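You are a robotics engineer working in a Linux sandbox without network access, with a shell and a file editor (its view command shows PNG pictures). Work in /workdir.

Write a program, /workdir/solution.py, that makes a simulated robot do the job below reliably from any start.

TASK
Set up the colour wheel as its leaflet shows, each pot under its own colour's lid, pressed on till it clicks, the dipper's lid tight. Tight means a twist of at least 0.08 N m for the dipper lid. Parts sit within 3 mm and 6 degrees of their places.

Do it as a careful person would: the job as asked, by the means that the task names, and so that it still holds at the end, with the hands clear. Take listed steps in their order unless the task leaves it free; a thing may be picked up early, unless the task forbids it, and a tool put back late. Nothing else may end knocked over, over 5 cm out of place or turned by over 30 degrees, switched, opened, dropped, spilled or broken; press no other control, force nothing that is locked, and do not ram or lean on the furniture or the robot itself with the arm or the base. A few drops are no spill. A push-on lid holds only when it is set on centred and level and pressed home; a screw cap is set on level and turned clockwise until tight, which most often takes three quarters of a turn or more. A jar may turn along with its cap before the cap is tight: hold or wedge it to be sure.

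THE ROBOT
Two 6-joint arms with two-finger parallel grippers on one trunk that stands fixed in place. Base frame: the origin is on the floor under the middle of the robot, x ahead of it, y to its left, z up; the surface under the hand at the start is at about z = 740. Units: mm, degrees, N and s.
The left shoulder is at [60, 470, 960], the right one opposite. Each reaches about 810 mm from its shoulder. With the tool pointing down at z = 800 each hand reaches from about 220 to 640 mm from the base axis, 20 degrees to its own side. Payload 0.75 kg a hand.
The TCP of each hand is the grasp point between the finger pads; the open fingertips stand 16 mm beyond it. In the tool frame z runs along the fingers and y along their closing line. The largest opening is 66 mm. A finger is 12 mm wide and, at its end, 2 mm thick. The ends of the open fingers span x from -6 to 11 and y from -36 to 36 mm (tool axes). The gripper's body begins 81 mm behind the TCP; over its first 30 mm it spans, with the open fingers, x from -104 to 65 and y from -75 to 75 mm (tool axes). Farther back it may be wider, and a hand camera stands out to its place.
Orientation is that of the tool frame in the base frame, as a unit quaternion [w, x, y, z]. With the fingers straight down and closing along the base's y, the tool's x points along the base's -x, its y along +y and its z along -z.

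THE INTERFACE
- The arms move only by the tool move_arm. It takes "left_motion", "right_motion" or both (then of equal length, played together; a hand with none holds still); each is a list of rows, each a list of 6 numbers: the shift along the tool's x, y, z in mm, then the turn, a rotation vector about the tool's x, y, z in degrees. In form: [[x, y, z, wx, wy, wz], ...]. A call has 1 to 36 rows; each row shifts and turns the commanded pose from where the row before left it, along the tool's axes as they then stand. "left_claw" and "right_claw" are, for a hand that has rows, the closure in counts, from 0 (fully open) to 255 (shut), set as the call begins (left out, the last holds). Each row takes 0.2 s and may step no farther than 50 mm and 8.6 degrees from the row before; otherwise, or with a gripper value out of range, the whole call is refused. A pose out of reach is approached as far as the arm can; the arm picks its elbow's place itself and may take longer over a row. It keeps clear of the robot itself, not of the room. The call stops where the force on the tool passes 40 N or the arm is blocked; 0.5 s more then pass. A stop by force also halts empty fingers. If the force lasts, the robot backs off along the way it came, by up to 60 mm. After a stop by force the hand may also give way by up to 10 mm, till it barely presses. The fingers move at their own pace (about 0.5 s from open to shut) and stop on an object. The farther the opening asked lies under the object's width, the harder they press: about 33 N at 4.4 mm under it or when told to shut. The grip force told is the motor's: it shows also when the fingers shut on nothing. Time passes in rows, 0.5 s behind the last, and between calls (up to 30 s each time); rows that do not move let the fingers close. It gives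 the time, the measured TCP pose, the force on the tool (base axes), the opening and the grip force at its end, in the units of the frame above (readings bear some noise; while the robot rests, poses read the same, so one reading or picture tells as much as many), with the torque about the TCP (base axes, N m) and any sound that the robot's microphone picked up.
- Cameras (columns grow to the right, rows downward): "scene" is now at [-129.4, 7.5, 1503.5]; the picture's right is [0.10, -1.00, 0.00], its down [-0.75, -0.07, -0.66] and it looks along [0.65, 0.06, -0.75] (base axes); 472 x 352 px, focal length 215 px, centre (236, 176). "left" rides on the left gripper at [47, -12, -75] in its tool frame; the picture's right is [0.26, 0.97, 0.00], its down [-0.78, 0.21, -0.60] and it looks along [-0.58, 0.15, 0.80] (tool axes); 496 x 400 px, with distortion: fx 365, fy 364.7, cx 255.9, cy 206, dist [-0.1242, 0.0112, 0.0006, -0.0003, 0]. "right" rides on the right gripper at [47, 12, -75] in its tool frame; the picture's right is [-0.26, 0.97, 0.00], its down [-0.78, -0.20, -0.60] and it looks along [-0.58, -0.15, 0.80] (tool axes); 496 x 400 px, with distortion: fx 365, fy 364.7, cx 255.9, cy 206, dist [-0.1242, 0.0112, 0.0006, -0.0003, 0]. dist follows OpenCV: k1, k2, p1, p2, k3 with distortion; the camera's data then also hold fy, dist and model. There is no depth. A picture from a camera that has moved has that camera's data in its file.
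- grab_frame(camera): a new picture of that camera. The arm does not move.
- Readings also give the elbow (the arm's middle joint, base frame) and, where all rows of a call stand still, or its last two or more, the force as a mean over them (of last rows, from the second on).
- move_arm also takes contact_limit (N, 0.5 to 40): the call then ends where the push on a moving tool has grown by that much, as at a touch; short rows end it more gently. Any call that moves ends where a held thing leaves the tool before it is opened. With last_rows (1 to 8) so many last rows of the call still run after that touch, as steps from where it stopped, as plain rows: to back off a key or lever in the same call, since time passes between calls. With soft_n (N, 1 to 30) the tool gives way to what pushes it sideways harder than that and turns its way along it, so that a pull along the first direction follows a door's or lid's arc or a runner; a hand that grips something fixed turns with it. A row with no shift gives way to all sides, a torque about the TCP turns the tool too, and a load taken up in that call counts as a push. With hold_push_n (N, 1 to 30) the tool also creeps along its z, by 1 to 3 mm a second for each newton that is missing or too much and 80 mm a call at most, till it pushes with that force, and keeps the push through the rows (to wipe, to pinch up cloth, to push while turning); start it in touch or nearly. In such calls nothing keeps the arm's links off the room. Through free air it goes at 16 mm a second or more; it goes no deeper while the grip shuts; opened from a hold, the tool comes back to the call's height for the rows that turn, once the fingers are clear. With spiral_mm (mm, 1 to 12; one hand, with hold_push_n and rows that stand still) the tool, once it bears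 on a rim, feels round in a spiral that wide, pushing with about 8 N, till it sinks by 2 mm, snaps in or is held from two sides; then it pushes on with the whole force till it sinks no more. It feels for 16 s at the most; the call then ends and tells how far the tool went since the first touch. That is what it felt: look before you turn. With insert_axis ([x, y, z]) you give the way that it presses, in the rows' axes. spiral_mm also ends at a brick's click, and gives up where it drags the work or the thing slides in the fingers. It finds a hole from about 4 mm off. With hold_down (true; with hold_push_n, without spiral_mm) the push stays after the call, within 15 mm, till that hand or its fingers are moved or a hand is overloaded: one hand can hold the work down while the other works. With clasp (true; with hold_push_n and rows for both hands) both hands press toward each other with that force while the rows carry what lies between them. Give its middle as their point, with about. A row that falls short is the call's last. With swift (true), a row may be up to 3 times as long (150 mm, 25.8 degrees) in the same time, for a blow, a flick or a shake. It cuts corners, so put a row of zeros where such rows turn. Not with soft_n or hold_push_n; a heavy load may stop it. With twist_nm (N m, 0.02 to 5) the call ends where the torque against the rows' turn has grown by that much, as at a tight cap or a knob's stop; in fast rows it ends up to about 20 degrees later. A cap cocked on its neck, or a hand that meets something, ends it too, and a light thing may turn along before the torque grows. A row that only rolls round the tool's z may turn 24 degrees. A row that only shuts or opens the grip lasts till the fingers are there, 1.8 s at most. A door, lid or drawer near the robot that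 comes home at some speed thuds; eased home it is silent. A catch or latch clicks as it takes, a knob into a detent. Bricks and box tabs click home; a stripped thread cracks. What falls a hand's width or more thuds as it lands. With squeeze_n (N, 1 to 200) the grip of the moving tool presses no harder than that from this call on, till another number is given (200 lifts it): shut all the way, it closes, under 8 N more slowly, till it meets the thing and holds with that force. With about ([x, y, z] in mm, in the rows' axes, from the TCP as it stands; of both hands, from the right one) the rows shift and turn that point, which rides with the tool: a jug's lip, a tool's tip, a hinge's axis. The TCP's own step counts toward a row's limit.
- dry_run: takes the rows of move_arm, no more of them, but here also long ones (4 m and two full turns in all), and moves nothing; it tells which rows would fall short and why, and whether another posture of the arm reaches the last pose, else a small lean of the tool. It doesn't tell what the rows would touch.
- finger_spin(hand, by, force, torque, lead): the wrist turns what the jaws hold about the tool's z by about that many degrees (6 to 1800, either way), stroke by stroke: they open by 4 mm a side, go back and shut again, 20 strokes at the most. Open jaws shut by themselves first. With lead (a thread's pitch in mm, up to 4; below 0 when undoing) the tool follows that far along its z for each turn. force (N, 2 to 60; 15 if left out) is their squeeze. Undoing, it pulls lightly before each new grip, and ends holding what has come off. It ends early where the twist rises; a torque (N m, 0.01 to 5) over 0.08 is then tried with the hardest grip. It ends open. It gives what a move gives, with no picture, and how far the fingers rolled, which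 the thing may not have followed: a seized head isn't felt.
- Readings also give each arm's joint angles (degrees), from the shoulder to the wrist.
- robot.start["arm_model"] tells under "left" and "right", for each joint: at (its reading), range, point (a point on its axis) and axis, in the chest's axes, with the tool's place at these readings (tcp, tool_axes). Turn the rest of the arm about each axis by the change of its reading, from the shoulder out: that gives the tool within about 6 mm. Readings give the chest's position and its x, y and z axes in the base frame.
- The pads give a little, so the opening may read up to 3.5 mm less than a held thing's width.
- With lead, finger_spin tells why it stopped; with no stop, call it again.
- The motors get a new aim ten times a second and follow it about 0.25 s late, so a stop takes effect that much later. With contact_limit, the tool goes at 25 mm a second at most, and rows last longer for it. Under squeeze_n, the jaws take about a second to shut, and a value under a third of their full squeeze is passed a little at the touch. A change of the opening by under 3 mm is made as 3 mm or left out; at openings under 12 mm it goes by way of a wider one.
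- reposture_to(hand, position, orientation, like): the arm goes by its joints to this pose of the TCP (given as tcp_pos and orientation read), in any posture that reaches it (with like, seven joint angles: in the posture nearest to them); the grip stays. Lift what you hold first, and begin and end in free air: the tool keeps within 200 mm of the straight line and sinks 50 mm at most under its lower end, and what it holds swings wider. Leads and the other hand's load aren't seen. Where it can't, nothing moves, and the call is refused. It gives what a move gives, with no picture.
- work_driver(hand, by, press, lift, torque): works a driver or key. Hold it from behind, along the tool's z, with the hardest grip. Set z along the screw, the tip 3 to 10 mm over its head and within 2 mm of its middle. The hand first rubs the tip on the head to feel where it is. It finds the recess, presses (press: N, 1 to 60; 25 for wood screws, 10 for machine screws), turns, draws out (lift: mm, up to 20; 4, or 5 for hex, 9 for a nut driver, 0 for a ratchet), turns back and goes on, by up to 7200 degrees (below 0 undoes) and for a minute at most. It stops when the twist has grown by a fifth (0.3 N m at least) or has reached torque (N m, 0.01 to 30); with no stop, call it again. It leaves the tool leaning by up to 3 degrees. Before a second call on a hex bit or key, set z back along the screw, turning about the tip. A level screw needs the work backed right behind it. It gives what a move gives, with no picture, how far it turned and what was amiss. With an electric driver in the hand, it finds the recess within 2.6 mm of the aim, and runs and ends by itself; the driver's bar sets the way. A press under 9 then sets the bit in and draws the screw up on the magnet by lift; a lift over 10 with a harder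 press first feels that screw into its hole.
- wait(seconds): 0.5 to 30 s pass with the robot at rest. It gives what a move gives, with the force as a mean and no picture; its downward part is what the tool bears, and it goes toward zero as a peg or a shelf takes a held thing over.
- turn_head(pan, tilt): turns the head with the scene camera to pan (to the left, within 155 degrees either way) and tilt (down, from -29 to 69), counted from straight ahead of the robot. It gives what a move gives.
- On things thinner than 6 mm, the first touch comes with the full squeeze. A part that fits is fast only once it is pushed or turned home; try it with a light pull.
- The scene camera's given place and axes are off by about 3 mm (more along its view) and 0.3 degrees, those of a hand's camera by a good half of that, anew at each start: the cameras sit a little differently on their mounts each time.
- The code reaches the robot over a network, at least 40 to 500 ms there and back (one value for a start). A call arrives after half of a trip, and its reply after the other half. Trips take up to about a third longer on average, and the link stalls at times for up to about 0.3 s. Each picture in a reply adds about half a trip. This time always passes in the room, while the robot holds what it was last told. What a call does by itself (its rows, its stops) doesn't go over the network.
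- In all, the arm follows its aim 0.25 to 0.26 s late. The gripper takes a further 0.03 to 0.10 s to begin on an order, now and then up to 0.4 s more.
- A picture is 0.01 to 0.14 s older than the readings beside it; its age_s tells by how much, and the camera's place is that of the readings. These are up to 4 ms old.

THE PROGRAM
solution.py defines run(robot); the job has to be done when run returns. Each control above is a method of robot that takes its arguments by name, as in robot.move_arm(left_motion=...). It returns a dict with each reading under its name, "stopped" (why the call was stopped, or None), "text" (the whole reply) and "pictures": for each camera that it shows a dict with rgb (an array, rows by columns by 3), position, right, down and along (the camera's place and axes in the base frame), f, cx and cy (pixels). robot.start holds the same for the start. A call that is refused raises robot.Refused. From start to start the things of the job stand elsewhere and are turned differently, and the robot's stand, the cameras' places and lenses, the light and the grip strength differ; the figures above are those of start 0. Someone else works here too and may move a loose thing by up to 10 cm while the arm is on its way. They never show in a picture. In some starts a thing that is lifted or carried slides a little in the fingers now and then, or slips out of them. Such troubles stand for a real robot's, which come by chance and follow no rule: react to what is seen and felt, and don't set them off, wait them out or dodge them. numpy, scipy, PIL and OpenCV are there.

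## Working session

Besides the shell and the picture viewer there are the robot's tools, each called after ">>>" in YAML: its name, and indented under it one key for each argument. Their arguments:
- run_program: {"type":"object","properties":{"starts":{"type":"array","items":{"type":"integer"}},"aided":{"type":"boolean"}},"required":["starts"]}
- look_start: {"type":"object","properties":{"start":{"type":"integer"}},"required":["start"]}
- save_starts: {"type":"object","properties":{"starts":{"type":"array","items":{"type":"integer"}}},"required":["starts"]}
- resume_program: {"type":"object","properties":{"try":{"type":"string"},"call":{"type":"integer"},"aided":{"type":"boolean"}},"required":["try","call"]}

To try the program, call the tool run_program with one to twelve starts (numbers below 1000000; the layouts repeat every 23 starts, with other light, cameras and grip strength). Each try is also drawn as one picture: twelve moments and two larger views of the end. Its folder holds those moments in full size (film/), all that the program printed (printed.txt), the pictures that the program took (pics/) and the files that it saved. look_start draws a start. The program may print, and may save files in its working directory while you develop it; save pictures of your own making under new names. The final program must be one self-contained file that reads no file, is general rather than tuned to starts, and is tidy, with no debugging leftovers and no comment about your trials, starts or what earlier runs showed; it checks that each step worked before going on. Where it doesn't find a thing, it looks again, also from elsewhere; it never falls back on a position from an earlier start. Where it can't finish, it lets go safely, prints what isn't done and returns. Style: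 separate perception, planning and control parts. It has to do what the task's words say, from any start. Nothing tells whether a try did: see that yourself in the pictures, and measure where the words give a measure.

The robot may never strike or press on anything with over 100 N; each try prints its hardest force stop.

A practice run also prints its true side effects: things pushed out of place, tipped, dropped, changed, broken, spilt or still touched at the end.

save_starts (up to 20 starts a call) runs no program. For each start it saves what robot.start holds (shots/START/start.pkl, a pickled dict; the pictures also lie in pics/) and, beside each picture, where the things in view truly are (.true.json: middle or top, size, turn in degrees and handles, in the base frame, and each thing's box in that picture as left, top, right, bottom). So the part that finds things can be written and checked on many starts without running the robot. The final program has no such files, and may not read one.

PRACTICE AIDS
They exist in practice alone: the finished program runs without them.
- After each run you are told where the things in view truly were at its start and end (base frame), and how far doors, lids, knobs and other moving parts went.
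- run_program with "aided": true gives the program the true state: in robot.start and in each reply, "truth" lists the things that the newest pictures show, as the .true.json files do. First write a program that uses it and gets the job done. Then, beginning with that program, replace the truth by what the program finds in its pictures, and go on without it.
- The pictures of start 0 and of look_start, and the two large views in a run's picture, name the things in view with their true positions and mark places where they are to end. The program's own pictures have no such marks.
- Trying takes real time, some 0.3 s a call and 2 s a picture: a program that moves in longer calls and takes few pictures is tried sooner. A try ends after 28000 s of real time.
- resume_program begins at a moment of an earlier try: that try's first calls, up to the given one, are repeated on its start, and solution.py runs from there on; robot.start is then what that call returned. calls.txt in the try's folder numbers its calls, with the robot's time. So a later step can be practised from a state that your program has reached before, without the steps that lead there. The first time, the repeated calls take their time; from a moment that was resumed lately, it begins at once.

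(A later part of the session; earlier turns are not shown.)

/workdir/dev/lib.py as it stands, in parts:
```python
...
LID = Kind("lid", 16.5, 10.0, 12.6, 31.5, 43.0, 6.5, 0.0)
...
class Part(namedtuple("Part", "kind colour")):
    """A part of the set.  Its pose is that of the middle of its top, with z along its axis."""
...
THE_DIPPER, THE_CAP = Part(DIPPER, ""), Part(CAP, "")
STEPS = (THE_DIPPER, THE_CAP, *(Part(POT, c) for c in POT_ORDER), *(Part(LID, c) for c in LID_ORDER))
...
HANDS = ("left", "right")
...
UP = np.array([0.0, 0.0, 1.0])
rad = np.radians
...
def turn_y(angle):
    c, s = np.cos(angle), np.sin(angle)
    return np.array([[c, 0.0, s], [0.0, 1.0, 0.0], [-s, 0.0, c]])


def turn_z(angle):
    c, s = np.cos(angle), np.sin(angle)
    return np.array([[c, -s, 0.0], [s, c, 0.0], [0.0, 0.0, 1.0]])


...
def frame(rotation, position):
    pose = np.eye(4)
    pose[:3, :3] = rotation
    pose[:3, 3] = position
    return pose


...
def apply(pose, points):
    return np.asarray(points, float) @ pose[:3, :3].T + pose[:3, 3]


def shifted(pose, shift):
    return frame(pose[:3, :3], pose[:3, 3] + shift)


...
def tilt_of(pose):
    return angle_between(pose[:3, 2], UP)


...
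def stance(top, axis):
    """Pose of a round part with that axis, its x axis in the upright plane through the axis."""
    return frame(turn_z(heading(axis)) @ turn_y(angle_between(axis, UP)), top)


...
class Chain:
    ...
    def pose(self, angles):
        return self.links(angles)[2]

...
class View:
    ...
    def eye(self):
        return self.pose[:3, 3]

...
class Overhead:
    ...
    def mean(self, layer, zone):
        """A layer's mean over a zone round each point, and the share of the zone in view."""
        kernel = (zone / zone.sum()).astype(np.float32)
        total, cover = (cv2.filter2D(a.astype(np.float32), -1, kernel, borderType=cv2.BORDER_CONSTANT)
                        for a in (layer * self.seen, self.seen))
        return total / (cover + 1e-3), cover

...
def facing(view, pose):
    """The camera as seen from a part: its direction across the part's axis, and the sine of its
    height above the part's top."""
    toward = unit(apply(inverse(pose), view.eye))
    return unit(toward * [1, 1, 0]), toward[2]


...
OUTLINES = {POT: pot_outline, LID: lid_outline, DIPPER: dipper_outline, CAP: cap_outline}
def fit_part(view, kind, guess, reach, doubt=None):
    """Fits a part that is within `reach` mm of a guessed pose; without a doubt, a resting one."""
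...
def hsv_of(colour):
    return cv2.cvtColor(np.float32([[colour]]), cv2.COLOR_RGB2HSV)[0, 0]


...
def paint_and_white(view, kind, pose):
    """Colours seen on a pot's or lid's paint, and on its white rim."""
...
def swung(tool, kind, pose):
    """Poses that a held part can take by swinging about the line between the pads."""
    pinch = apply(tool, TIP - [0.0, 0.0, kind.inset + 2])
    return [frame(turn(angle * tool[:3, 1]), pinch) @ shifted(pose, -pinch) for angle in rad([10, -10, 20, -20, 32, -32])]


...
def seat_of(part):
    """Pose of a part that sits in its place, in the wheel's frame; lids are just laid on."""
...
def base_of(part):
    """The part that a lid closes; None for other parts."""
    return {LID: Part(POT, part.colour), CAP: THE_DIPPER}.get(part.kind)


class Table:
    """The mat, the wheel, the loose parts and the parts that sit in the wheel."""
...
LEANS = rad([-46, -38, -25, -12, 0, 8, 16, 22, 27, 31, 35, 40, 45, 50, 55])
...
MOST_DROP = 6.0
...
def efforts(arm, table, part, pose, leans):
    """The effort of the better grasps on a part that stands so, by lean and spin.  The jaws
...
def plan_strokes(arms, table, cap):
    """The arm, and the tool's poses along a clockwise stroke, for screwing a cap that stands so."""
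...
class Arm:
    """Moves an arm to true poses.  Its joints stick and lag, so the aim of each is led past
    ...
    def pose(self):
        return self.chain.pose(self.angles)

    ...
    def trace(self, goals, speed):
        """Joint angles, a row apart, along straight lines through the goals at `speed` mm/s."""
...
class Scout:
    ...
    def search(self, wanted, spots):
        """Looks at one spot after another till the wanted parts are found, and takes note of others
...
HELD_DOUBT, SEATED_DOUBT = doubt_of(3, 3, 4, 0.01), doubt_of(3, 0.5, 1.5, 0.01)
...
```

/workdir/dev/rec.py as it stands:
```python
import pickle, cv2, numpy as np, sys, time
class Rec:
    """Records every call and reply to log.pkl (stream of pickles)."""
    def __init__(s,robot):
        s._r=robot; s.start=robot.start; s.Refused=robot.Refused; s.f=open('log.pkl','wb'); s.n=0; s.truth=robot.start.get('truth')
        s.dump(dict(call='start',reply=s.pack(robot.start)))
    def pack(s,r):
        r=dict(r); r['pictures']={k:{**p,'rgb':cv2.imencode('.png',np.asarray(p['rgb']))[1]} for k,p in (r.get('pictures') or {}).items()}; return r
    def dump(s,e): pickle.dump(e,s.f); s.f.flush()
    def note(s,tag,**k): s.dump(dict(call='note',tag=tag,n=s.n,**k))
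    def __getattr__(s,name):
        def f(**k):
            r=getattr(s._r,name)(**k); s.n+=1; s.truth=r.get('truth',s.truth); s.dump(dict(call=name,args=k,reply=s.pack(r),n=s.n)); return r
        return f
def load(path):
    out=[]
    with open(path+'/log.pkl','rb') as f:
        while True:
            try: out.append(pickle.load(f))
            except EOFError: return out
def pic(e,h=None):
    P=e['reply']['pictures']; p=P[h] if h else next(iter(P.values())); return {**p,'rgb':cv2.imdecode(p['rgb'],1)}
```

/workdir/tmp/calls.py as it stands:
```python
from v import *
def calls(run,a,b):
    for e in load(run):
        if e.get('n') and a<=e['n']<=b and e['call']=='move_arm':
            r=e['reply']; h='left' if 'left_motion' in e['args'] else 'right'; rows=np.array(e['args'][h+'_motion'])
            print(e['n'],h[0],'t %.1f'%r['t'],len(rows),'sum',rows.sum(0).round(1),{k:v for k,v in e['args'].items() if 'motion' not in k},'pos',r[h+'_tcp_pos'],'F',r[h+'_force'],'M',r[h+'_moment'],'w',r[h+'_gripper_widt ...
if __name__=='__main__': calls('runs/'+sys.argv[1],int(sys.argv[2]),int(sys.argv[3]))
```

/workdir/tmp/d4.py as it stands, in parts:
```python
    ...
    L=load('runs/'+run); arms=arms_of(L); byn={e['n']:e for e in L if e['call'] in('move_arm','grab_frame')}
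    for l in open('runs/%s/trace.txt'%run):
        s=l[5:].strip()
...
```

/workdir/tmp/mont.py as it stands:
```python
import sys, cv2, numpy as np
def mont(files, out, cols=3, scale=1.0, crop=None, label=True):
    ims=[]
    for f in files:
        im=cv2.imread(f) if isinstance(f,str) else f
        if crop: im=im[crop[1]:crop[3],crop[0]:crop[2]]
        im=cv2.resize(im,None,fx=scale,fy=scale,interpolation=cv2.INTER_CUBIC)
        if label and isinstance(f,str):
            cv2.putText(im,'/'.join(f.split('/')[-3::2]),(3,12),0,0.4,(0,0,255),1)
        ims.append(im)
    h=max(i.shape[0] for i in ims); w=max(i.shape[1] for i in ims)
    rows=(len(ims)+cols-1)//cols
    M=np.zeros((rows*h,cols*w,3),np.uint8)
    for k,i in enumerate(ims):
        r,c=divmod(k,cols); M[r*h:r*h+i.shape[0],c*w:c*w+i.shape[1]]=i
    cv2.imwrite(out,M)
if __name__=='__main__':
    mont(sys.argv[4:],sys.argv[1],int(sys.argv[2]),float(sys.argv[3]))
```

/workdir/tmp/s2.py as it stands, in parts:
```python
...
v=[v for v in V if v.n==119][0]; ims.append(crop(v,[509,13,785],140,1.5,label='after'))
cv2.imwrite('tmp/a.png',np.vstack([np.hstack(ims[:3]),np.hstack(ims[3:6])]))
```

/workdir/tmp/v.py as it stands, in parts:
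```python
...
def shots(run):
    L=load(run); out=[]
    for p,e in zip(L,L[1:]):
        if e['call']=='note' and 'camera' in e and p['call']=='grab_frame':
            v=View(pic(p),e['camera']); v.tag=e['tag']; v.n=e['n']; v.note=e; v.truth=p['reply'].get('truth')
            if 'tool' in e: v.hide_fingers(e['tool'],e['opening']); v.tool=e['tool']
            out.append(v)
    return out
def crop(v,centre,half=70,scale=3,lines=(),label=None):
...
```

```bash
cd /workdir && cat > tmp/j.py <<'EOF'
from v import *
run,a,b=sys.argv[1],int(sys.argv[2]),int(sys.argv[3])
for e in load('runs/'+run):
    if e.get('n') and a<=e['n']<=b and e['call']=='move_arm':
        r=e['reply']; h='left' if 'left_motion' in e['args'] else 'right'
        print(e['n'],h[0],len(e['args'][h+'_motion']),r[h+'_tcp_pos'],r[h+'_joint angles'],r[h+'_force'],r['text'][:0], [l for l in r['text'].split('\n') if 'short' in l or 'reach' in l][:1])
EOF
python3 tmp/j.py 021_start21 410 415 | cut -c1-250; python3 tmp/j.py 021_start21 429 452 | cut -c1-250
```

```text
410 l 22 [377.4, 128.2, 858.0] [33.0, 50.9, 0.0, 61.1, 35.6, 101.4, -130.6] [-2.4, 1.9, 0.8]  []
411 l 4 [379.0, 129.5, 818.0] [32.8, 55.0, 0.0, 61.2, 35.0, 98.0, -133.4] [-4.7, 2.8, 1.0]  []
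413 l 36 [356.1, 132.0, 806.7] [45.5, 70.6, 0.0, 31.8, 9.1, 125.2, -163.2] [0.0, 0.9, 1.0]  ['left hand out of reach, approached as far as the arm can: row 27 (row 27: joint 2, 5 at its end (1 is at the shoulder); short by 2.0 mm and 3.0 degrees)']
414 l 17 [355.8, 133.5, 807.0] [45.8, 70.6, 0.0, 31.8, 8.0, 125.6, -164.4] [2.9, -1.9, -1.2]  ['left hand out of reach, approached as far as the arm can: row 1 (row 1: joint 2, 5 at its end (1 is at the shoulder); short by 8.0 mm and 1.0 degrees)']
415 l 36 [351.1, 136.1, 834.4] [39.3, 54.6, 0.0, 57.0, 22.9, 107.8, -145.3] [-5.2, 4.9, 0.6]  []
429 l 23 [361.0, 128.5, 812.3] [44.9, 70.7, 0.0, 29.7, 10.3, 125.6, -163.4] [-5.1, 4.4, 1.3]  []
430 l 10 [335.9, 137.2, 831.3] [31.5, 32.6, 0.0, 101.1, 50.1, 65.1, -133.1] [3.4, -2.4, -3.1]  []
431 l 4 [335.9, 137.2, 831.2] [31.5, 32.5, 0.0, 101.4, 50.4, 64.8, -133.2] [1.8, -0.4, -0.2]  []
432 l 15 [320.6, 128.4, 863.6] [50.0, 10.4, 0.0, 135.6, 158.5, 15.3, -173.7] [2.9, -1.6, -2.1]  ['left hand out of reach, approached as far as the arm can: row 9 (row 9: joint 6 at its end (1 is at the shoulder); short by 2.0 mm and 4.0 degrees)']
433 l 36 [322.4, 129.8, 864.0] [50.1, 10.4, 0.0, 135.7, 161.0, 15.4, -175.2] [2.5, -0.8, -2.5]  ['left hand out of reach, approached as far as the arm can: row 1 (row 1: joint 6 at its end (1 is at the shoulder); short by 6.0 mm and 8.0 degrees)']
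434 l 5 [321.8, 136.8, 863.6] [50.7, 9.2, 0.0, 135.6, 167.5, 11.4, -175.9] [0.7, 0.6, -2.8]  ['left hand out of reach, approached as far as the arm can: row 3 (row 3: joint 6 at its end (1 is at the shoulder); short by 2.0 mm and 4.0 degrees)']
436 l 36 [331.3, 122.8, 867.9] [48.9, 12.8, 0.0, 136.7, 164.2, 25.6, -175.7] [-0.2, -1.4, 1.8]  ['left hand out of reach, approached as far as the arm can: row 2 (row 2: joint 6 at its end (1 is at the shoulder); short by 13.0 mm and 8.0 degrees)']
437 l 7 [333.9, 129.3, 862.6] [49.2, 12.8, 0.0, 136.7, 168.6, 23.4, -175.3] [2.4, -1.2, -3.7]  ['left hand out of reach, approached as far as the arm can: row 2 (row 2: joint 6 at its end (1 is at the shoulder); short by 3.0 mm and 5.0 degrees)']
439 l 36 [334.7, 116.6, 866.8] [48.7, 16.1, 0.0, 137.5, 166.7, 35.3, -175.2] [-0.6, -0.7, 2.1]  ['left hand out of reach, approached as far as the arm can: row 2 (row 2: joint 6 at its end (1 is at the shoulder); short by 13.0 mm and 8.0 degrees)']
440 l 5 [335.9, 121.2, 857.0] [50.5, 16.2, 0.0, 137.0, 174.9, 30.8, -175.4] [-0.4, 0.6, -1.9]  ['left hand out of reach, approached as far as the arm can: row 3 (row 3: joint 4, 6 at its end (1 is at the shoulder); short by 3.0 mm and 5.0 degrees)']
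442 l 36 [374.1, 18.4, 928.7] [45.4, 69.5, 0.0, 75.0, 147.9, 118.4, -175.2] [-4.7, 0.4, 4.9]  ['left hand out of reach, approached as far as the arm can: row 18 (row 18: joint 2, 6 at its end (1 is at the shoulder); short by 6.0 mm and 4.0 degrees)']
443 l 20 [363.2, 58.1, 918.5] [51.8, 38.6, 0.0, 125.0, 175.4, 87.8, -141.2] [2.2, -1.3, -4.3]  ['left hand out of reach, approached as far as the arm can: row 16 (row 16: joint 4 at its end (1 is at the shoulder); short by 3.0 mm and 5.0 degrees)']
445 l 19 [361.8, 59.1, 926.6] [51.8, 38.8, 0.0, 124.8, 175.2, 90.4, -140.6] [-1.7, 1.5, 2.9]  ['left hand out of reach, approached as far as the arm can: row 1 (row 1: joint 4 at its end (1 is at the shoulder); short by 2.0 mm and 6.0 degrees)']
446 l 36 [372.8, 81.4, 942.1] [45.8, 47.4, 0.0, 41.4, 14.3, 109.9, -15.3] [7.9, -6.1, 1.0]  []
447 l 6 [373.5, 84.5, 945.3] [51.1, 41.9, 0.0, 48.9, -0.5, 103.1, 2.7] [5.7, -6.9, 0.3]  []
449 l 1 [374.8, 83.6, 920.1] [50.7, 41.3, 0.0, 54.6, 0.2, 96.5, 2.3] [2.9, -4.2, -0.2]  []
450 l 12 [272.2, 469.4, 882.0] [-0.4, -16.2, 0.0, 143.7, 0.7, 52.2, -1.5] [3.2, -0.7, 0.0]  []
451 r 17 [381.3, 113.9, 842.3] [62.3, 51.2, 0.0, 56.8, -6.1, 38.6, 1.1] [-2.9, -6.8, 0.5]  []
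452 r 4 [380.4, 116.4, 820.6] [62.3, 53.4, 0.0, 57.2, -5.7, 35.8, 0.8] [-0.6, -2.0, 1.6]  []
```

```bash
cd /workdir && cat > tmp/oor.py <<'EOF'
from v import *
for run in sys.argv[1:]:
    L=[e for e in load(run) if e['call']=='move_arm']; o=[]; mw=180; mr=0
    for e in L:
        r=e['reply']; h='left' if 'left_motion' in e['args'] else 'right'
        if 'out of reach' in r['text']:
            o.append(e['n']); keys=[k for k in r if not k.startswith(('left_','right_'))]; last=r
        else: q=r[h+'_joint angles']; mw=min(mw,q[5]); mr=max(mr,abs(q[4]))
    print(run[5:],o[:12],'min wrist',mw,'max roll',mr)
    if o: print(keys, last['stopped'])
EOF
python3 tmp/oor.py runs/017* runs/021*
```

```text
017_start1 [] min wrist 40.1 max roll 7.9
017_start10 [] min wrist 26.7 max roll 42.3
017_start2 [] min wrist 26.5 max roll 30.4
017_start3 [] min wrist 36.4 max roll 20.8
017_start5 [] min wrist 43.8 max roll 9.3
017_start6 [] min wrist 27.0 max roll 38.6
021_start0 [] min wrist 26.2 max roll 34.0
021_start1 [] min wrist 37.4 max roll 10.4
021_start13 [] min wrist 26.2 max roll 78.0
021_start20 [] min wrist 10.4 max roll 75.6
021_start21 [413, 414, 432, 433, 434, 436, 437, 439, 440, 442, 443, 445] min wrist 16.9 max roll 50.4
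['stopped', 'text', 't', 'left hand out of reach, approached as far as the arm can', "left joints allow a turn about the tool's z of", 'chest position', 'chest axes', 'head pan, tilt', 'truth', 'pictures'] None
021_start22 [] min wrist 25.7 max roll 106.7
021_start3 [] min wrist 35.7 max roll 20.5
021_start4 [] min wrist 33.1 max roll 12.4
021_start5 [] min wrist 27.8 max roll 9.4
021_start7 [] min wrist 25.7 max roll 101.6
021_start8 [] min wrist 27.4 max roll 52.7
021_start9 [] min wrist 39.8 max roll 39.5
```

```bash
cd /workdir && cat > tmp/s3.py <<'EOF'
from v import *
ims=[]
def at(run,n): return [v for v in shots('runs/'+run) if v.n==n][0]
import re
def first(run,pat,k=0): return [int(l[:5]) for l in open('runs/%s/trace.txt'%run) if re.search(pat,l)][k]
for run,pat,k in (('021_start7','check_seat . = False',0),('021_start13','check_seat . = False',0),('021_start13','inspect.*False',0),('021_start7','check_seat . = True',0),('021_start21','inspect.*False',0),('021_start7','check_seat . = True',1)):
    n=first(run,pat,k); v=at(run,n); im=v.image[...,::-1].astype(np.uint8).copy(); cv2.putText(im,'%s %d'%(run,n),(3,14),0,0.5,(0,0,255),1); ims.append(im)
cv2.imwrite('tmp/a.png',np.vstack([np.hstack(ims[:3]),np.hstack(ims[3:6])]))
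EOF
python3 tmp/s3.py; awk '$1>=92 && $1<=143' runs/021_start7/trace.txt | grep -v "> \|locate" | cut -c1-170
```

```text
  92    < recognise dipper [532.8 304.7 801.1]<0.0@0 = [530.6 303.8 801.3]<0.1@-126 ([529.0, 307.0, 777.0], 0, -84.0)
  93    < settle L [528.7 303.2 798.8]<148.9@18 [ 3.2  0.  16.5] = [0.7 1.  0. ]
  94    < pick L dipper [-1.8  0.7 -2.6]<149.0@-20 = True
  98     < recognise dipper [515.6 -37.7 852.5]<0.7@-114 [3.  3.  3.  0.1 0.1 0. ] = [515.6 -37.1 853. ]<1.8@-54 ([515.0, -39.0, 827.0], 1, -152.0)
  98     < hover L [516.8 -41.3 805.9]<148.9@-50 = 
  98     wheel True [ 0.7  1.  -0.5] -0.1
  98     < check_seat L = True
  99     < settle L [517.6 -41.  818.3]<147.3@-50 [24.9  0.2 40.2] = [-0.5  0.3 -0.7]
 103     < settle L [517.6 -41.  814.3]<147.3@-50 [24.9  0.2 40.2] = [-1.4 -0.3 -2.6]
 104     < lower L [517.6 -41.  804.8]<147.3@-50 11.00 = 12.37
 110     < wiggle L [517.6 -41.  804.8]<147.3@-50 = 12.47
 114     < recognise dipper [514.  -37.2 851.7]<0.4@143 [3.  3.  3.  0.1 0.1 0. ] = [514.4 -37.8 851.3]<0.7@109 ([514.0, -40.0, 826.0], 2, -152.0)
 114     < hover L [517.6 -41.  804.8]<147.3@-50 = 
 114     wheel True [ 0.1  0.1 -0.1] -0.0
 114     < check_seat L = True
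 116     < settle L [517.3 -40.3 818.6]<147.5@-49 [24.4 -0.2 41.1] = [-0.1 -0.6  1.3]
 120     < settle L [517.3 -40.3 814.6]<147.5@-49 [24.4 -0.2 41.1] = [-1.3  1.8 -2.4]
 121     < lower L [517.3 -40.3 805.1]<147.5@-49 11.00 = 11.78
 127     < wiggle L [517.3 -40.3 805.1]<147.5@-49 = 11.78
 131     < recognise dipper [513.1 -37.1 852.4]<0.3@173 [3.  3.  3.  0.1 0.1 0. ] = [514.6 -39.2 851.4]<1.4@163 ([513.0, -39.0, 827.0], 2, -152.0)
 131     < hover L [517.3 -40.3 805.1]<147.5@-49 = 
 131     wheel True [0.1 0.1 0.3] -0.0
 131     < check_seat L = True
 134     < settle L [515.9 -38.1 820. ]<148.5@-50 [22.1  0.1 43.8] = [-0.3 -0.2 -0.6]
 138     < settle L [515.9 -38.1 816. ]<148.5@-50 [22.1  0.1 43.8] = [1.1 0.1 1.6]
 139     < lower L [515.9 -38.1 806.5]<148.5@-50 11.00 = 4.15
 142     < let_go L dipper = None
 142    < seat = True
 142   < carry = L
 143   wheel True [-0.1 -0.5 -0.4] 0.1
 143   < recognise dipper [518.4 -41.6 805.7]<0.1@156 [3.  3.  3.  0.1 0.1 0. ] = [518.1 -41.7 805.3]<0.4@160 ([515.0, -40.0, 782.0], 0, -151.0)
 143   < inspect L dipper = True
 143  < install = None
```

View /workdir/tmp/a.png

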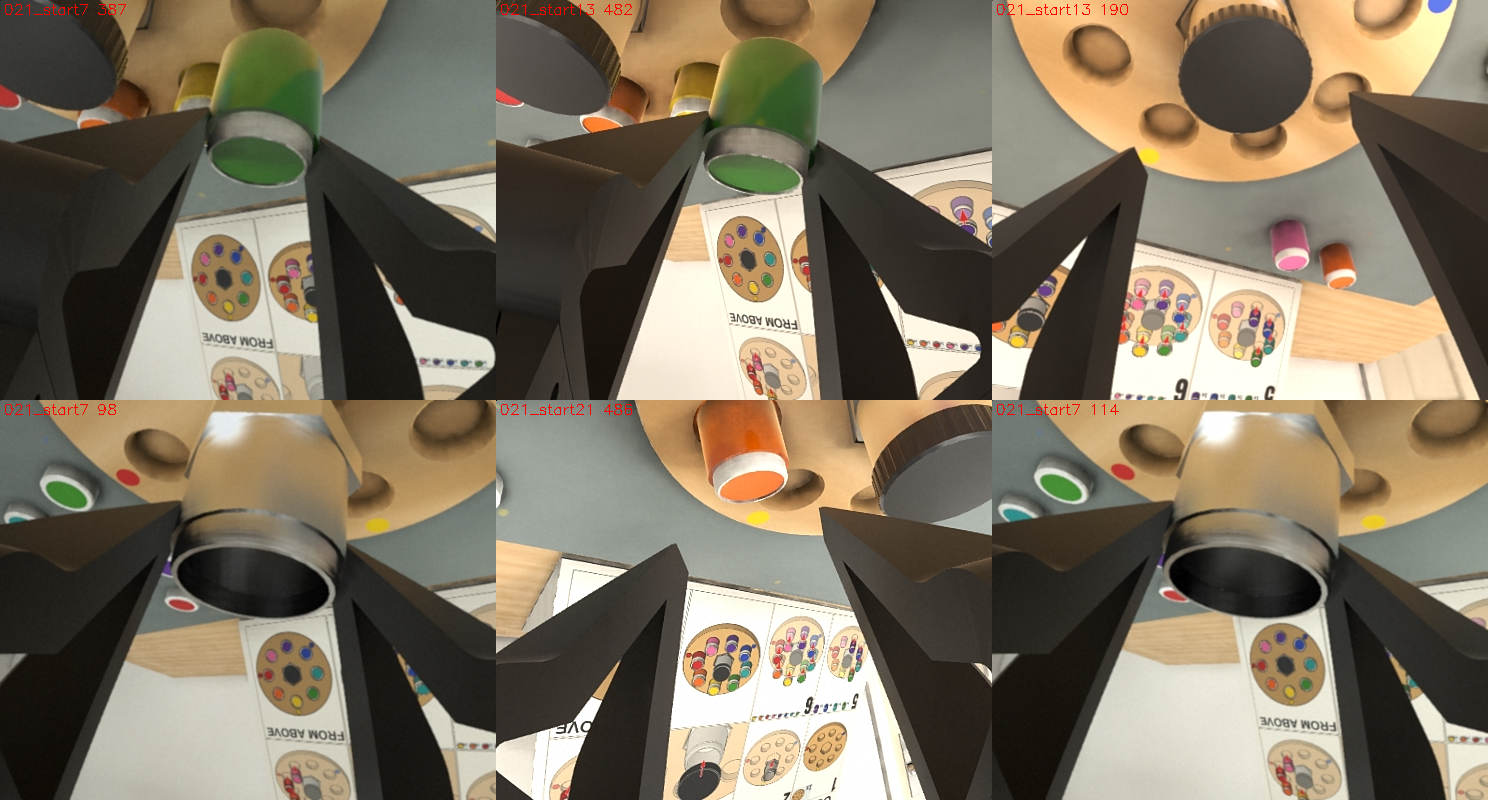

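```bash
cd /workdir && awk '$1>=186 && $1<=193' runs/021_start13/trace.txt | cut -c1-170; cat > tmp/p5.py <<'EOF'
from v import *
import pickle
class R: pass
r=R(); r.start=pickle.load(open('shots/0/start.pkl','rb'))
arms=[Arm(r,h) for h in HANDS]
for y in (-140,-40,10,60):
  for x in (510,530,545,560,575,590):
    t=Table(frame(np.eye(3),[550,y,752]),frame(np.eye(3),[x,y,769])); out=[]
    for p in STEPS:
        seat=shifted(t.seat(p),(0.0 if base_of(p) else MOST_DROP)*UP)
        if p.colour in ('yellow','green','orange') or not p.colour:
            c=np.minimum(*[efforts(a,t,p,seat,range(4,len(LEANS))).min(1) for a in arms]); out.append('%.1f@%d'%(c.min(),round(np.degrees(LEANS[c.argmin()]))))
        t.seated[p]=seat_of(p)
        if p==THE_CAP: out.append('screw' if plan_strokes(arms,t,t.seat(p))[0] else 'NOSCREW')
    print(y,x,' '.join(out))
EOF
python3 tmp/p5.py
```

```text
 186     < wiggle R [516.  -38.2 825.8]<165.1@47 = 0.25
 189     < let_go R dipper lid = None
 189    < seat = True
 189   < carry = R
 190   wheel True [ 1.5  1.6 -0.6] -1.3
 190   < recognise dipper lid [517.6 -36.3 814.9]<0.0@-85 [3.  3.  3.  0.1 0.1 0. ] = [517.9 -39.3 815.5]<1.0@58
 190   < inspect R dipper lid = False
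 190   > carry dipper lid
 192    < recognise dipper lid [517.9 -39.3 815.5]<1.0@58 = [518.3 -38.5 815.5]<1.0@58
 192    < locate dipper lid = None
 192    plan dipper lid [518.3 -38.5 815.5]<1.0@58 Move(0.3 R lean 22 goal None)
-140 510 0.0@8 0.0@8 screw 0.1@8 0.0@16 0.2@22 0.1@16 0.0@8 0.0@16
-140 530 0.0@8 0.0@8 screw 0.1@16 0.2@22 0.2@22 0.2@22 0.0@16 0.2@22
-140 545 0.0@16 0.0@16 screw 0.1@16 0.2@22 0.5@27 0.5@27 0.0@16 0.2@22
-140 560 0.0@16 0.0@16 screw 0.2@16 0.5@27 0.7@27 0.6@27 0.0@16 0.5@27
-140 575 0.0@16 0.0@16 screw 0.3@22 1.0@27 1.4@31 1.0@31 0.2@22 0.8@27
-140 590 0.2@22 0.2@22 screw 0.6@22 2.0@31 2.2@31 1.4@35 0.3@22 1.4@31
-40 510 0.1@16 0.1@16 screw 0.2@22 1.6@27 1.1@31 1.0@31 0.2@22 1.1@27
-40 530 0.2@22 0.2@22 screw 0.4@22 3.4@31 1.7@35 1.6@35 0.2@22 2.3@31
-40 545 0.4@22 0.4@22 screw 0.6@27 7.8@31 2.3@40 2.1@40 0.5@27 3.3@35
-40 560 0.5@27 0.5@27 screw 1.0@31 12.7@35 3.0@40 2.6@40 0.8@27 7.0@40
-40 575 0.8@31 0.8@31 screw 1.4@31 inf@-46 3.8@45 3.4@45 1.1@31 11.5@45
-40 590 1.2@31 1.1@31 screw 1.8@35 inf@-46 6.0@50 5.2@50 1.6@35 17.7@45
10 510 0.3@22 0.3@22 screw 0.6@27 4.3@31 0.4@22 0.3@22 0.5@27 2.9@35
10 530 0.5@27 0.5@27 screw 1.0@31 10.0@35 0.7@27 0.6@27 0.9@31 7.0@40
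10 545 0.8@31 0.8@27 screw 1.5@35 inf@-46 1.0@31 0.9@31 1.3@31 10.4@40
10 560 1.1@31 1.0@31 screw 2.0@35 inf@-46 1.5@35 1.3@31 1.7@35 15.1@45
10 575 1.4@35 1.4@35 screw 2.6@40 inf@-46 2.0@35 1.8@35 2.3@40 inf@-46
10 590 2.0@40 1.9@35 screw 3.6@45 inf@-46 2.6@40 2.3@40 3.1@40 inf@-46
60 510 0.0@16 0.0@16 screw 1.5@31 0.8@27 0.1@16 0.0@16 1.5@35 0.5@27
60 530 0.1@16 0.1@16 screw 2.3@40 1.8@27 0.2@22 0.2@22 2.2@40 1.2@27
60 545 0.2@22 0.2@22 screw 3.2@40 3.2@31 0.4@22 0.3@22 2.8@40 2.1@31
60 560 0.3@22 0.3@22 screw 4.0@45 7.3@31 0.6@27 0.5@27 3.4@45 3.1@35
60 575 0.5@27 0.5@27 screw 6.3@50 12.4@35 1.0@31 0.9@27 5.2@50 6.9@40
60 590 0.8@31 0.8@31 screw 11.0@55 inf@-46 1.5@31 1.2@31 10.0@50 11.3@45
```

```bash
cd /workdir && awk '$1>=470 && $1<=494' runs/021_start21/trace.txt | cut -c1-190; python3 tmp/calls.py 021_start21 476 485 | cut -c1-200; grep -h '!!.*stopped' runs/021_start0/trace.txt | cut -c1-300
```

```text
 470     < recognise orange pot [572.2 -11.8 833.2]<0.5@29 [3.  3.  3.  0.1 0.1 0. ] = [572.2 -11.8 833.2]<0.5@33 ([568.0, -13.0, 815.0], 1, -24.0)
 470     < hover R [577.6  -9.4 795.2]<146.2@48 = 
 470     wheel True [ 1.2 -0.9 -0.1] 1.1
 470     < check_seat R = True
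 472     < settle R [579.7  -9.5 808.6]<146.1@49 [18.6  0.6 32.2] = [0.3 0.2 1.2]
 476     < settle R [579.7  -9.5 804.6]<146.1@49 [18.6  0.6 32.2] = [-1.1 -0.3 -2.3]
 477     < lower R [579.7  -9.5 795.1]<146.1@49 11.00 = 12.46
 482     < wiggle R [579.7  -9.5 795.1]<146.1@49 = 5.05
 485     < let_go R pot = None
 485    < seat = True
 485   < carry = R
 486   wheel True [-0.1  0.6  0.4] -0.3
 486   < recognise orange pot [581.   -7.3 791.4]<0.1@-123 [3.  3.  3.  0.1 0.1 0. ] = None ([577.0, -8.0, 778.0], 12, -28.0)
 486   < inspect R orange pot = False
 486   > carry orange pot
 488    < recognise orange pot [581.   -7.3 791.4]<0.1@-123 = [584.   -1.4 791.4]<0.1@-124 ([577.0, -8.0, 778.0], 12, -28.0)
 488    < locate orange pot = None
 488    plan orange pot [584.   -1.4 791.4]<0.1@-124 Move(4.7 R lean 40 goal None)
 491    < recognise orange pot [584.   -1.4 791.4]<0.1@-124 = None ([577.0, -8.0, 778.0], 12, -28.0)
 491    < pick R orange pot [-1.8 -3.1  2.8]<140.0@60 = False
 491   < carry = None
 491   > carry orange pot
 493    < recognise orange pot [584.   -1.4 791.4]<0.1@-124 = [584.9  -1.2 791.5]<0.1@-124 ([577.0, -8.0, 778.0], 12, -28.0)
 493    < locate orange pot = None
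 493    plan orange pot [584.9  -1.2 791.5]<0.1@-124 Move(4.7 R lean 40 goal None)
476 r t 791.2 1 sum [-0.  -0.1  0.  -0.   0.   0.1] {} pos [573.3, -5.6, 801.4] F [0.2, -1.9, 2.2] M [0.09, -0.04, 0.02] w 28.3 32.8  
477 r t 792.7 3 sum [ 1.1  0.2  6.7  0.5 -0.5 -0.9] {} pos [574.1, -2.9, 802.1] F [-8.8, -9.4, 8.7] M [-0.06, 0.15, -0.03] w 28.4 33.0  
478 r t 793.7 1 sum [ 1.5 -7.6  1.   0.2  0.4  0.7] {} pos [575.7, -1.3, 802.6] F [-10.8, -9.7, 8.7] M [-0.02, 0.05, -0.05] w 28.3 33.4  
479 r t 794.7 1 sum [ 2.2  9.8  2.2 -0.3  0.2 -0.1] {} pos [575.7, -0.8, 802.6] F [-2.8, -2.7, 9.3] M [-0.05, 0.05, -0.01] w 28.3 32.7  
480 r t 795.6 1 sum [ 1.5  0.9 -1.1 -0.  -0.  -0.3] {} pos [574.6, -1.4, 801.5] F [1.3, 1.7, 10.3] M [-0.12, 0.09, -0.04] w 28.3 33.2  
481 r t 796.5 1 sum [ 3.  -7.8 -0.9  0.1  0.   0.4] {} pos [572.6, -3.6, 795.5] F [3.5, 4.1, 3.1] M [0.0, 0.01, 0.03] w 28.3 33.4  
482 r t 797.5 1 sum [-5.2 -1.7 -1.3  0.1 -0.3  0. ] {} pos [572.8, -3.3, 794.7] F [-5.5, -4.0, 1.9] M [0.06, -0.04, -0.03] w 28.3 32.5  
483 r t 798.4 1 sum [-10.2   2.6  -8.7   0.1  -1.1  -0.1] {} pos [572.9, -3.4, 795.0] F [0.5, -1.2, -1.2] M [-0.02, -0.01, 0.03] w 28.3 33.0  
484 r t 800.1 4 sum [0. 0. 0. 0. 0. 0.] {'squeeze_n': 200.0, 'right_claw': 101} pos [573.2, -3.2, 792.8] F [4.8, 3.7, -2.2] M [-0.06, 0.0, 0.05] w 40.3 0.0  
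485 r t 802.0 6 sum [-10.   -7.7 -53.5   0.2  -0.7   0.1] {} pos [559.3, -19.3, 837.9] F [7.5, 6.8, -2.1] M [-0.06, 0.02, -0.05] w 40.3 0.0  
 192    !! left stopped in row 18 (left hand): the torque grew by the amount asked; the commanded pose is now the measured one None [507.6  60.1 820.7] [3.7, -3.1, 3.6] [0.05, 0.16, -0.14] 47.9
```

```bash
cd /workdir && cat > tmp/slide.py <<'EOF'
import sys,re,numpy as np
f=lambda t: np.array([float(x) for x in t.split()])
for run in sys.argv[1:]:
    lines=open(run+'/trace.txt').read().split('\n'); first=False; out=[]; n=0
    for l,m in zip(lines,lines[1:]):
        if '< pick' in l: first=True
        if '< hover' in m and 'recognise' in l and first:
            first=False; n+=1; g=re.findall(r'\[([^\]]*)\]<([\d.]+)@',l); name=l.split('recognise ')[1].split(' [')[0]
            if len(g)<2: out.append('%s %s NONE'%(l[:5].strip(),name)); continue
            d=f(g[1][0])-f(g[0][0]); dt=float(g[1][1])-float(g[0][1])
            if np.linalg.norm(d)>1.8 or abs(dt)>2.5: out.append('%s %s %s %.0f'%(l[:5].strip(),name,d.round(1),dt))
    print(run[5:],n,'; '.join(out))
EOF
python3 tmp/slide.py runs/021* runs/017_start{2,6,10}
```

```text
021_start0 20 524 blue lid NONE; 641 red lid [-0.8 -1.9  1.9] 0
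021_start1 1 
021_start13 25 199 dipper lid [ 0.6  0.5 -1.6] 5; 348 red pot [-0.1  1.9  0.5] 2; 593 blue pot [ 0.1 -1.1 -1.8] 7; 614 blue pot [-1.8  1.3 -0.5] 1; 865 orange lid [-1.2 -0.6  1.3] -0
021_start20 23 263 red pot [-0.4 -0.1  2.7] 1; 287 orange pot [-2.7  5.8  1. ] 4; 384 green pot [ 0.6 -2.7  4.7] -0
021_start21 7 313 pink pot [-0.5  0.6  1.8] 0; 412 orange pot [ 2.   1.1 -0.3] 3
021_start22 24 101 dipper NONE; 134 dipper [ 1.9  1.3 -0.5] -0; 574 green lid [-1.6 -1.1 -0.5] 0
021_start3 1 
021_start4 1 
021_start5 1 
021_start7 22 155 dipper lid [ 1.2  1.1 -1.4] 0; 524 purple pot [ 0.1 -0.7 -2. ] 1; 625 green lid [ 0.8 -0.7  2. ] -0
021_start8 25 
021_start9 1 
017_start2 21 132 dipper lid [ 1.   1.  -1.3] 0; 445 teal lid [1.  1.3 1.8] 1; 469 teal lid [ 0.8 -0.8  1.7] 0
017_start6 21 233 red pot [0.6 0.  1.8] 1; 327 green pot [-0.2 -0.2  1.8] 1; 717 yellow lid [-3.1 -2.5 -0.1] 1
017_start10 24 227 pink pot [-0.2 -1.3  1.7] -0; 400 yellow pot [ 1.7  0.8 -1. ] 2; 639 purple lid [-1.2 -1.1  1.4] 0; 712 red lid [-0.4 -0.2  2.9] 1
```

```bash
cd /workdir && cat > tmp/s4.py <<'EOF'
from v import *
import re
f=lambda t: np.array([float(x) for x in t.split()])
def panel(items,cols=4,half=100,scale=1.8):
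    ims=[]
    for run,n in items:
        v=[v for v in shots('runs/'+run) if v.n==n][0]
        l=[l for l in open('runs/%s/trace.txt'%run) if l[:5].strip()==str(n) and '< recognise' in l][0]
        name=l.split('recognise ')[1].split(' [')[0]; part=[p for p in STEPS if str(p)==name][0]
        P=[stance(f(g[0]),turn_z(rad(float(g[2])))@turn_y(rad(float(g[1])))@UP) for g in re.findall(r'\[([^\]]*)\]<([\d.]+)@(-?\d+)',l)]
        print(run,l.strip()[:220])
        ims.append(crop(v,P[0][:3,3]-8*UP,half,scale,[apply(P[-1],OUTLINES[part.kind](v,P[-1]).points)],'%s %d'%(run,n)))
    while len(ims)%cols: ims.append(ims[0]*0)
    cv2.imwrite('tmp/a.png',np.vstack([np.hstack(ims[k:k+cols]) for k in range(0,len(ims),cols)]))
if __name__=='__main__':
    panel([(a.split(':')[0],int(a.split(':')[1])) for a in sys.argv[1:]])
EOF
python3 tmp/s4.py 021_start0:524 021_start20:287 021_start20:384 021_start22:101
```

```text
021_start0 524     < recognise blue lid [456.8 100.3 837.1]<0.6@96 [3.  3.  3.  0.1 0.1 0. ] = None ([458.0, 102.0, 834.0], 1, 19.0)
021_start20 287     < recognise orange pot [338.4 -82.6 817.8]<0.8@-164 [3.  3.  3.  0.1 0.1 0. ] = [335.7 -76.8 818.8]<4.7@124 ([337.0, -79.0, 802.0], 1, -115.0)
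021_start20 384     < recognise green pot [339.8 -87.1 798.3]<89.8@120 [3.  3.  3.  0.1 0.1 0. ] = [340.4 -89.8 803. ]<89.6@120 ([347.0, -99.0, 798.0], 90, 30.0)
021_start22 101     < recognise dipper [348.9 -13.8 838.1]<0.8@-178 [3.  3.  3.  0.1 0.1 0. ] = None ([347.0, -18.0, 808.0], 1, 121.0)
```

View /workdir/tmp/a.png

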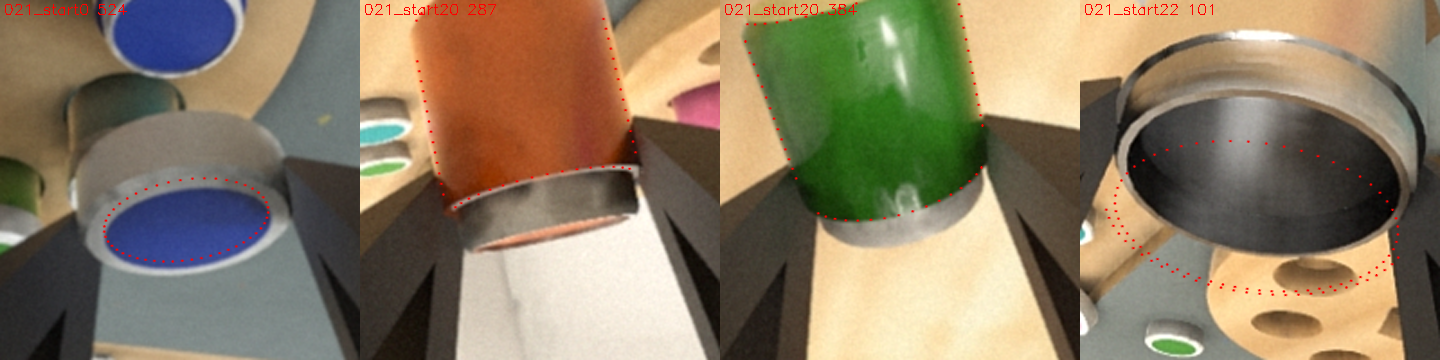

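```bash
cd /workdir && cat > tmp/h9.py <<'EOF'
from v import *
v=[v for v in shots('runs/021_start0') if v.n==524][0]
g=stance(np.array([456.8,100.3,837.1]),turn_z(rad(96))@turn_y(rad(.6))@UP); part=Part(LID,'blue')
for G in [g,*swung(v.tool,LID,g)]:
    fit=fit_part(v,LID,G,4.0,HELD_DOUBT); print(fit.in_view,fit.matched,fit.pose[:3,3]-g[:3,3],np.degrees(tilt_of(fit.pose)),facing(v,fit.pose)[1],[hsv_of(c.mean(0)) if len(c) else None for c in paint_and_white(v,LID,fit.pose)])
EOF
python3 tmp/h9.py
```

```text
48 48 [-0.35 -0.16  1.68] 0.8423630572542198 0.46071005522042524 [array([ 41.87,   0.28, 110.24], dtype=float32), array([ 48.8 ,   0.06, 129.16], dtype=float32)]
48 24 [ 0.72  0.47 -0.22] 6.793762916180013 0.37700481369425165 [array([ 44.49,   0.17, 109.19], dtype=float32), array([ 49.2 ,   0.06, 130.31], dtype=float32)]
48 27 [-0.37 -0.02  0.48] 5.8863322350975045 0.5690674086981594 [array([229.29,   0.6 , 124.56], dtype=float32), array([105.78,   0.01, 150.05], dtype=float32)]
48 9 [ 0.46  0.18 -0.58] 19.118402387803428 0.17660455162836922 [array([ 43.2 ,   0.18, 107.53], dtype=float32), array([ 61.61,   0.04, 128.9 ], dtype=float32)]
48 11 [-0.23 -0.4  -1.67] 18.5653878597012 0.7452321528244225 [array([229.31,   0.37, 126.37], dtype=float32), array([310.74,   0.01, 129.06], dtype=float32)]
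48 5 [ 0.68  0.14 -0.77] 32.60494366781115 -0.05238745262114652 [array([46.26,  0.29, 97.72], dtype=float32), array([229.73,   0.52, 104.34], dtype=float32)]
48 3 [-0.67 -1.01 -1.12] 31.3730124668447 0.8714250798455208 [array([229.49,   0.35, 128.59], dtype=float32), array([ 58.22,   0.05, 127.44], dtype=float32)]
```

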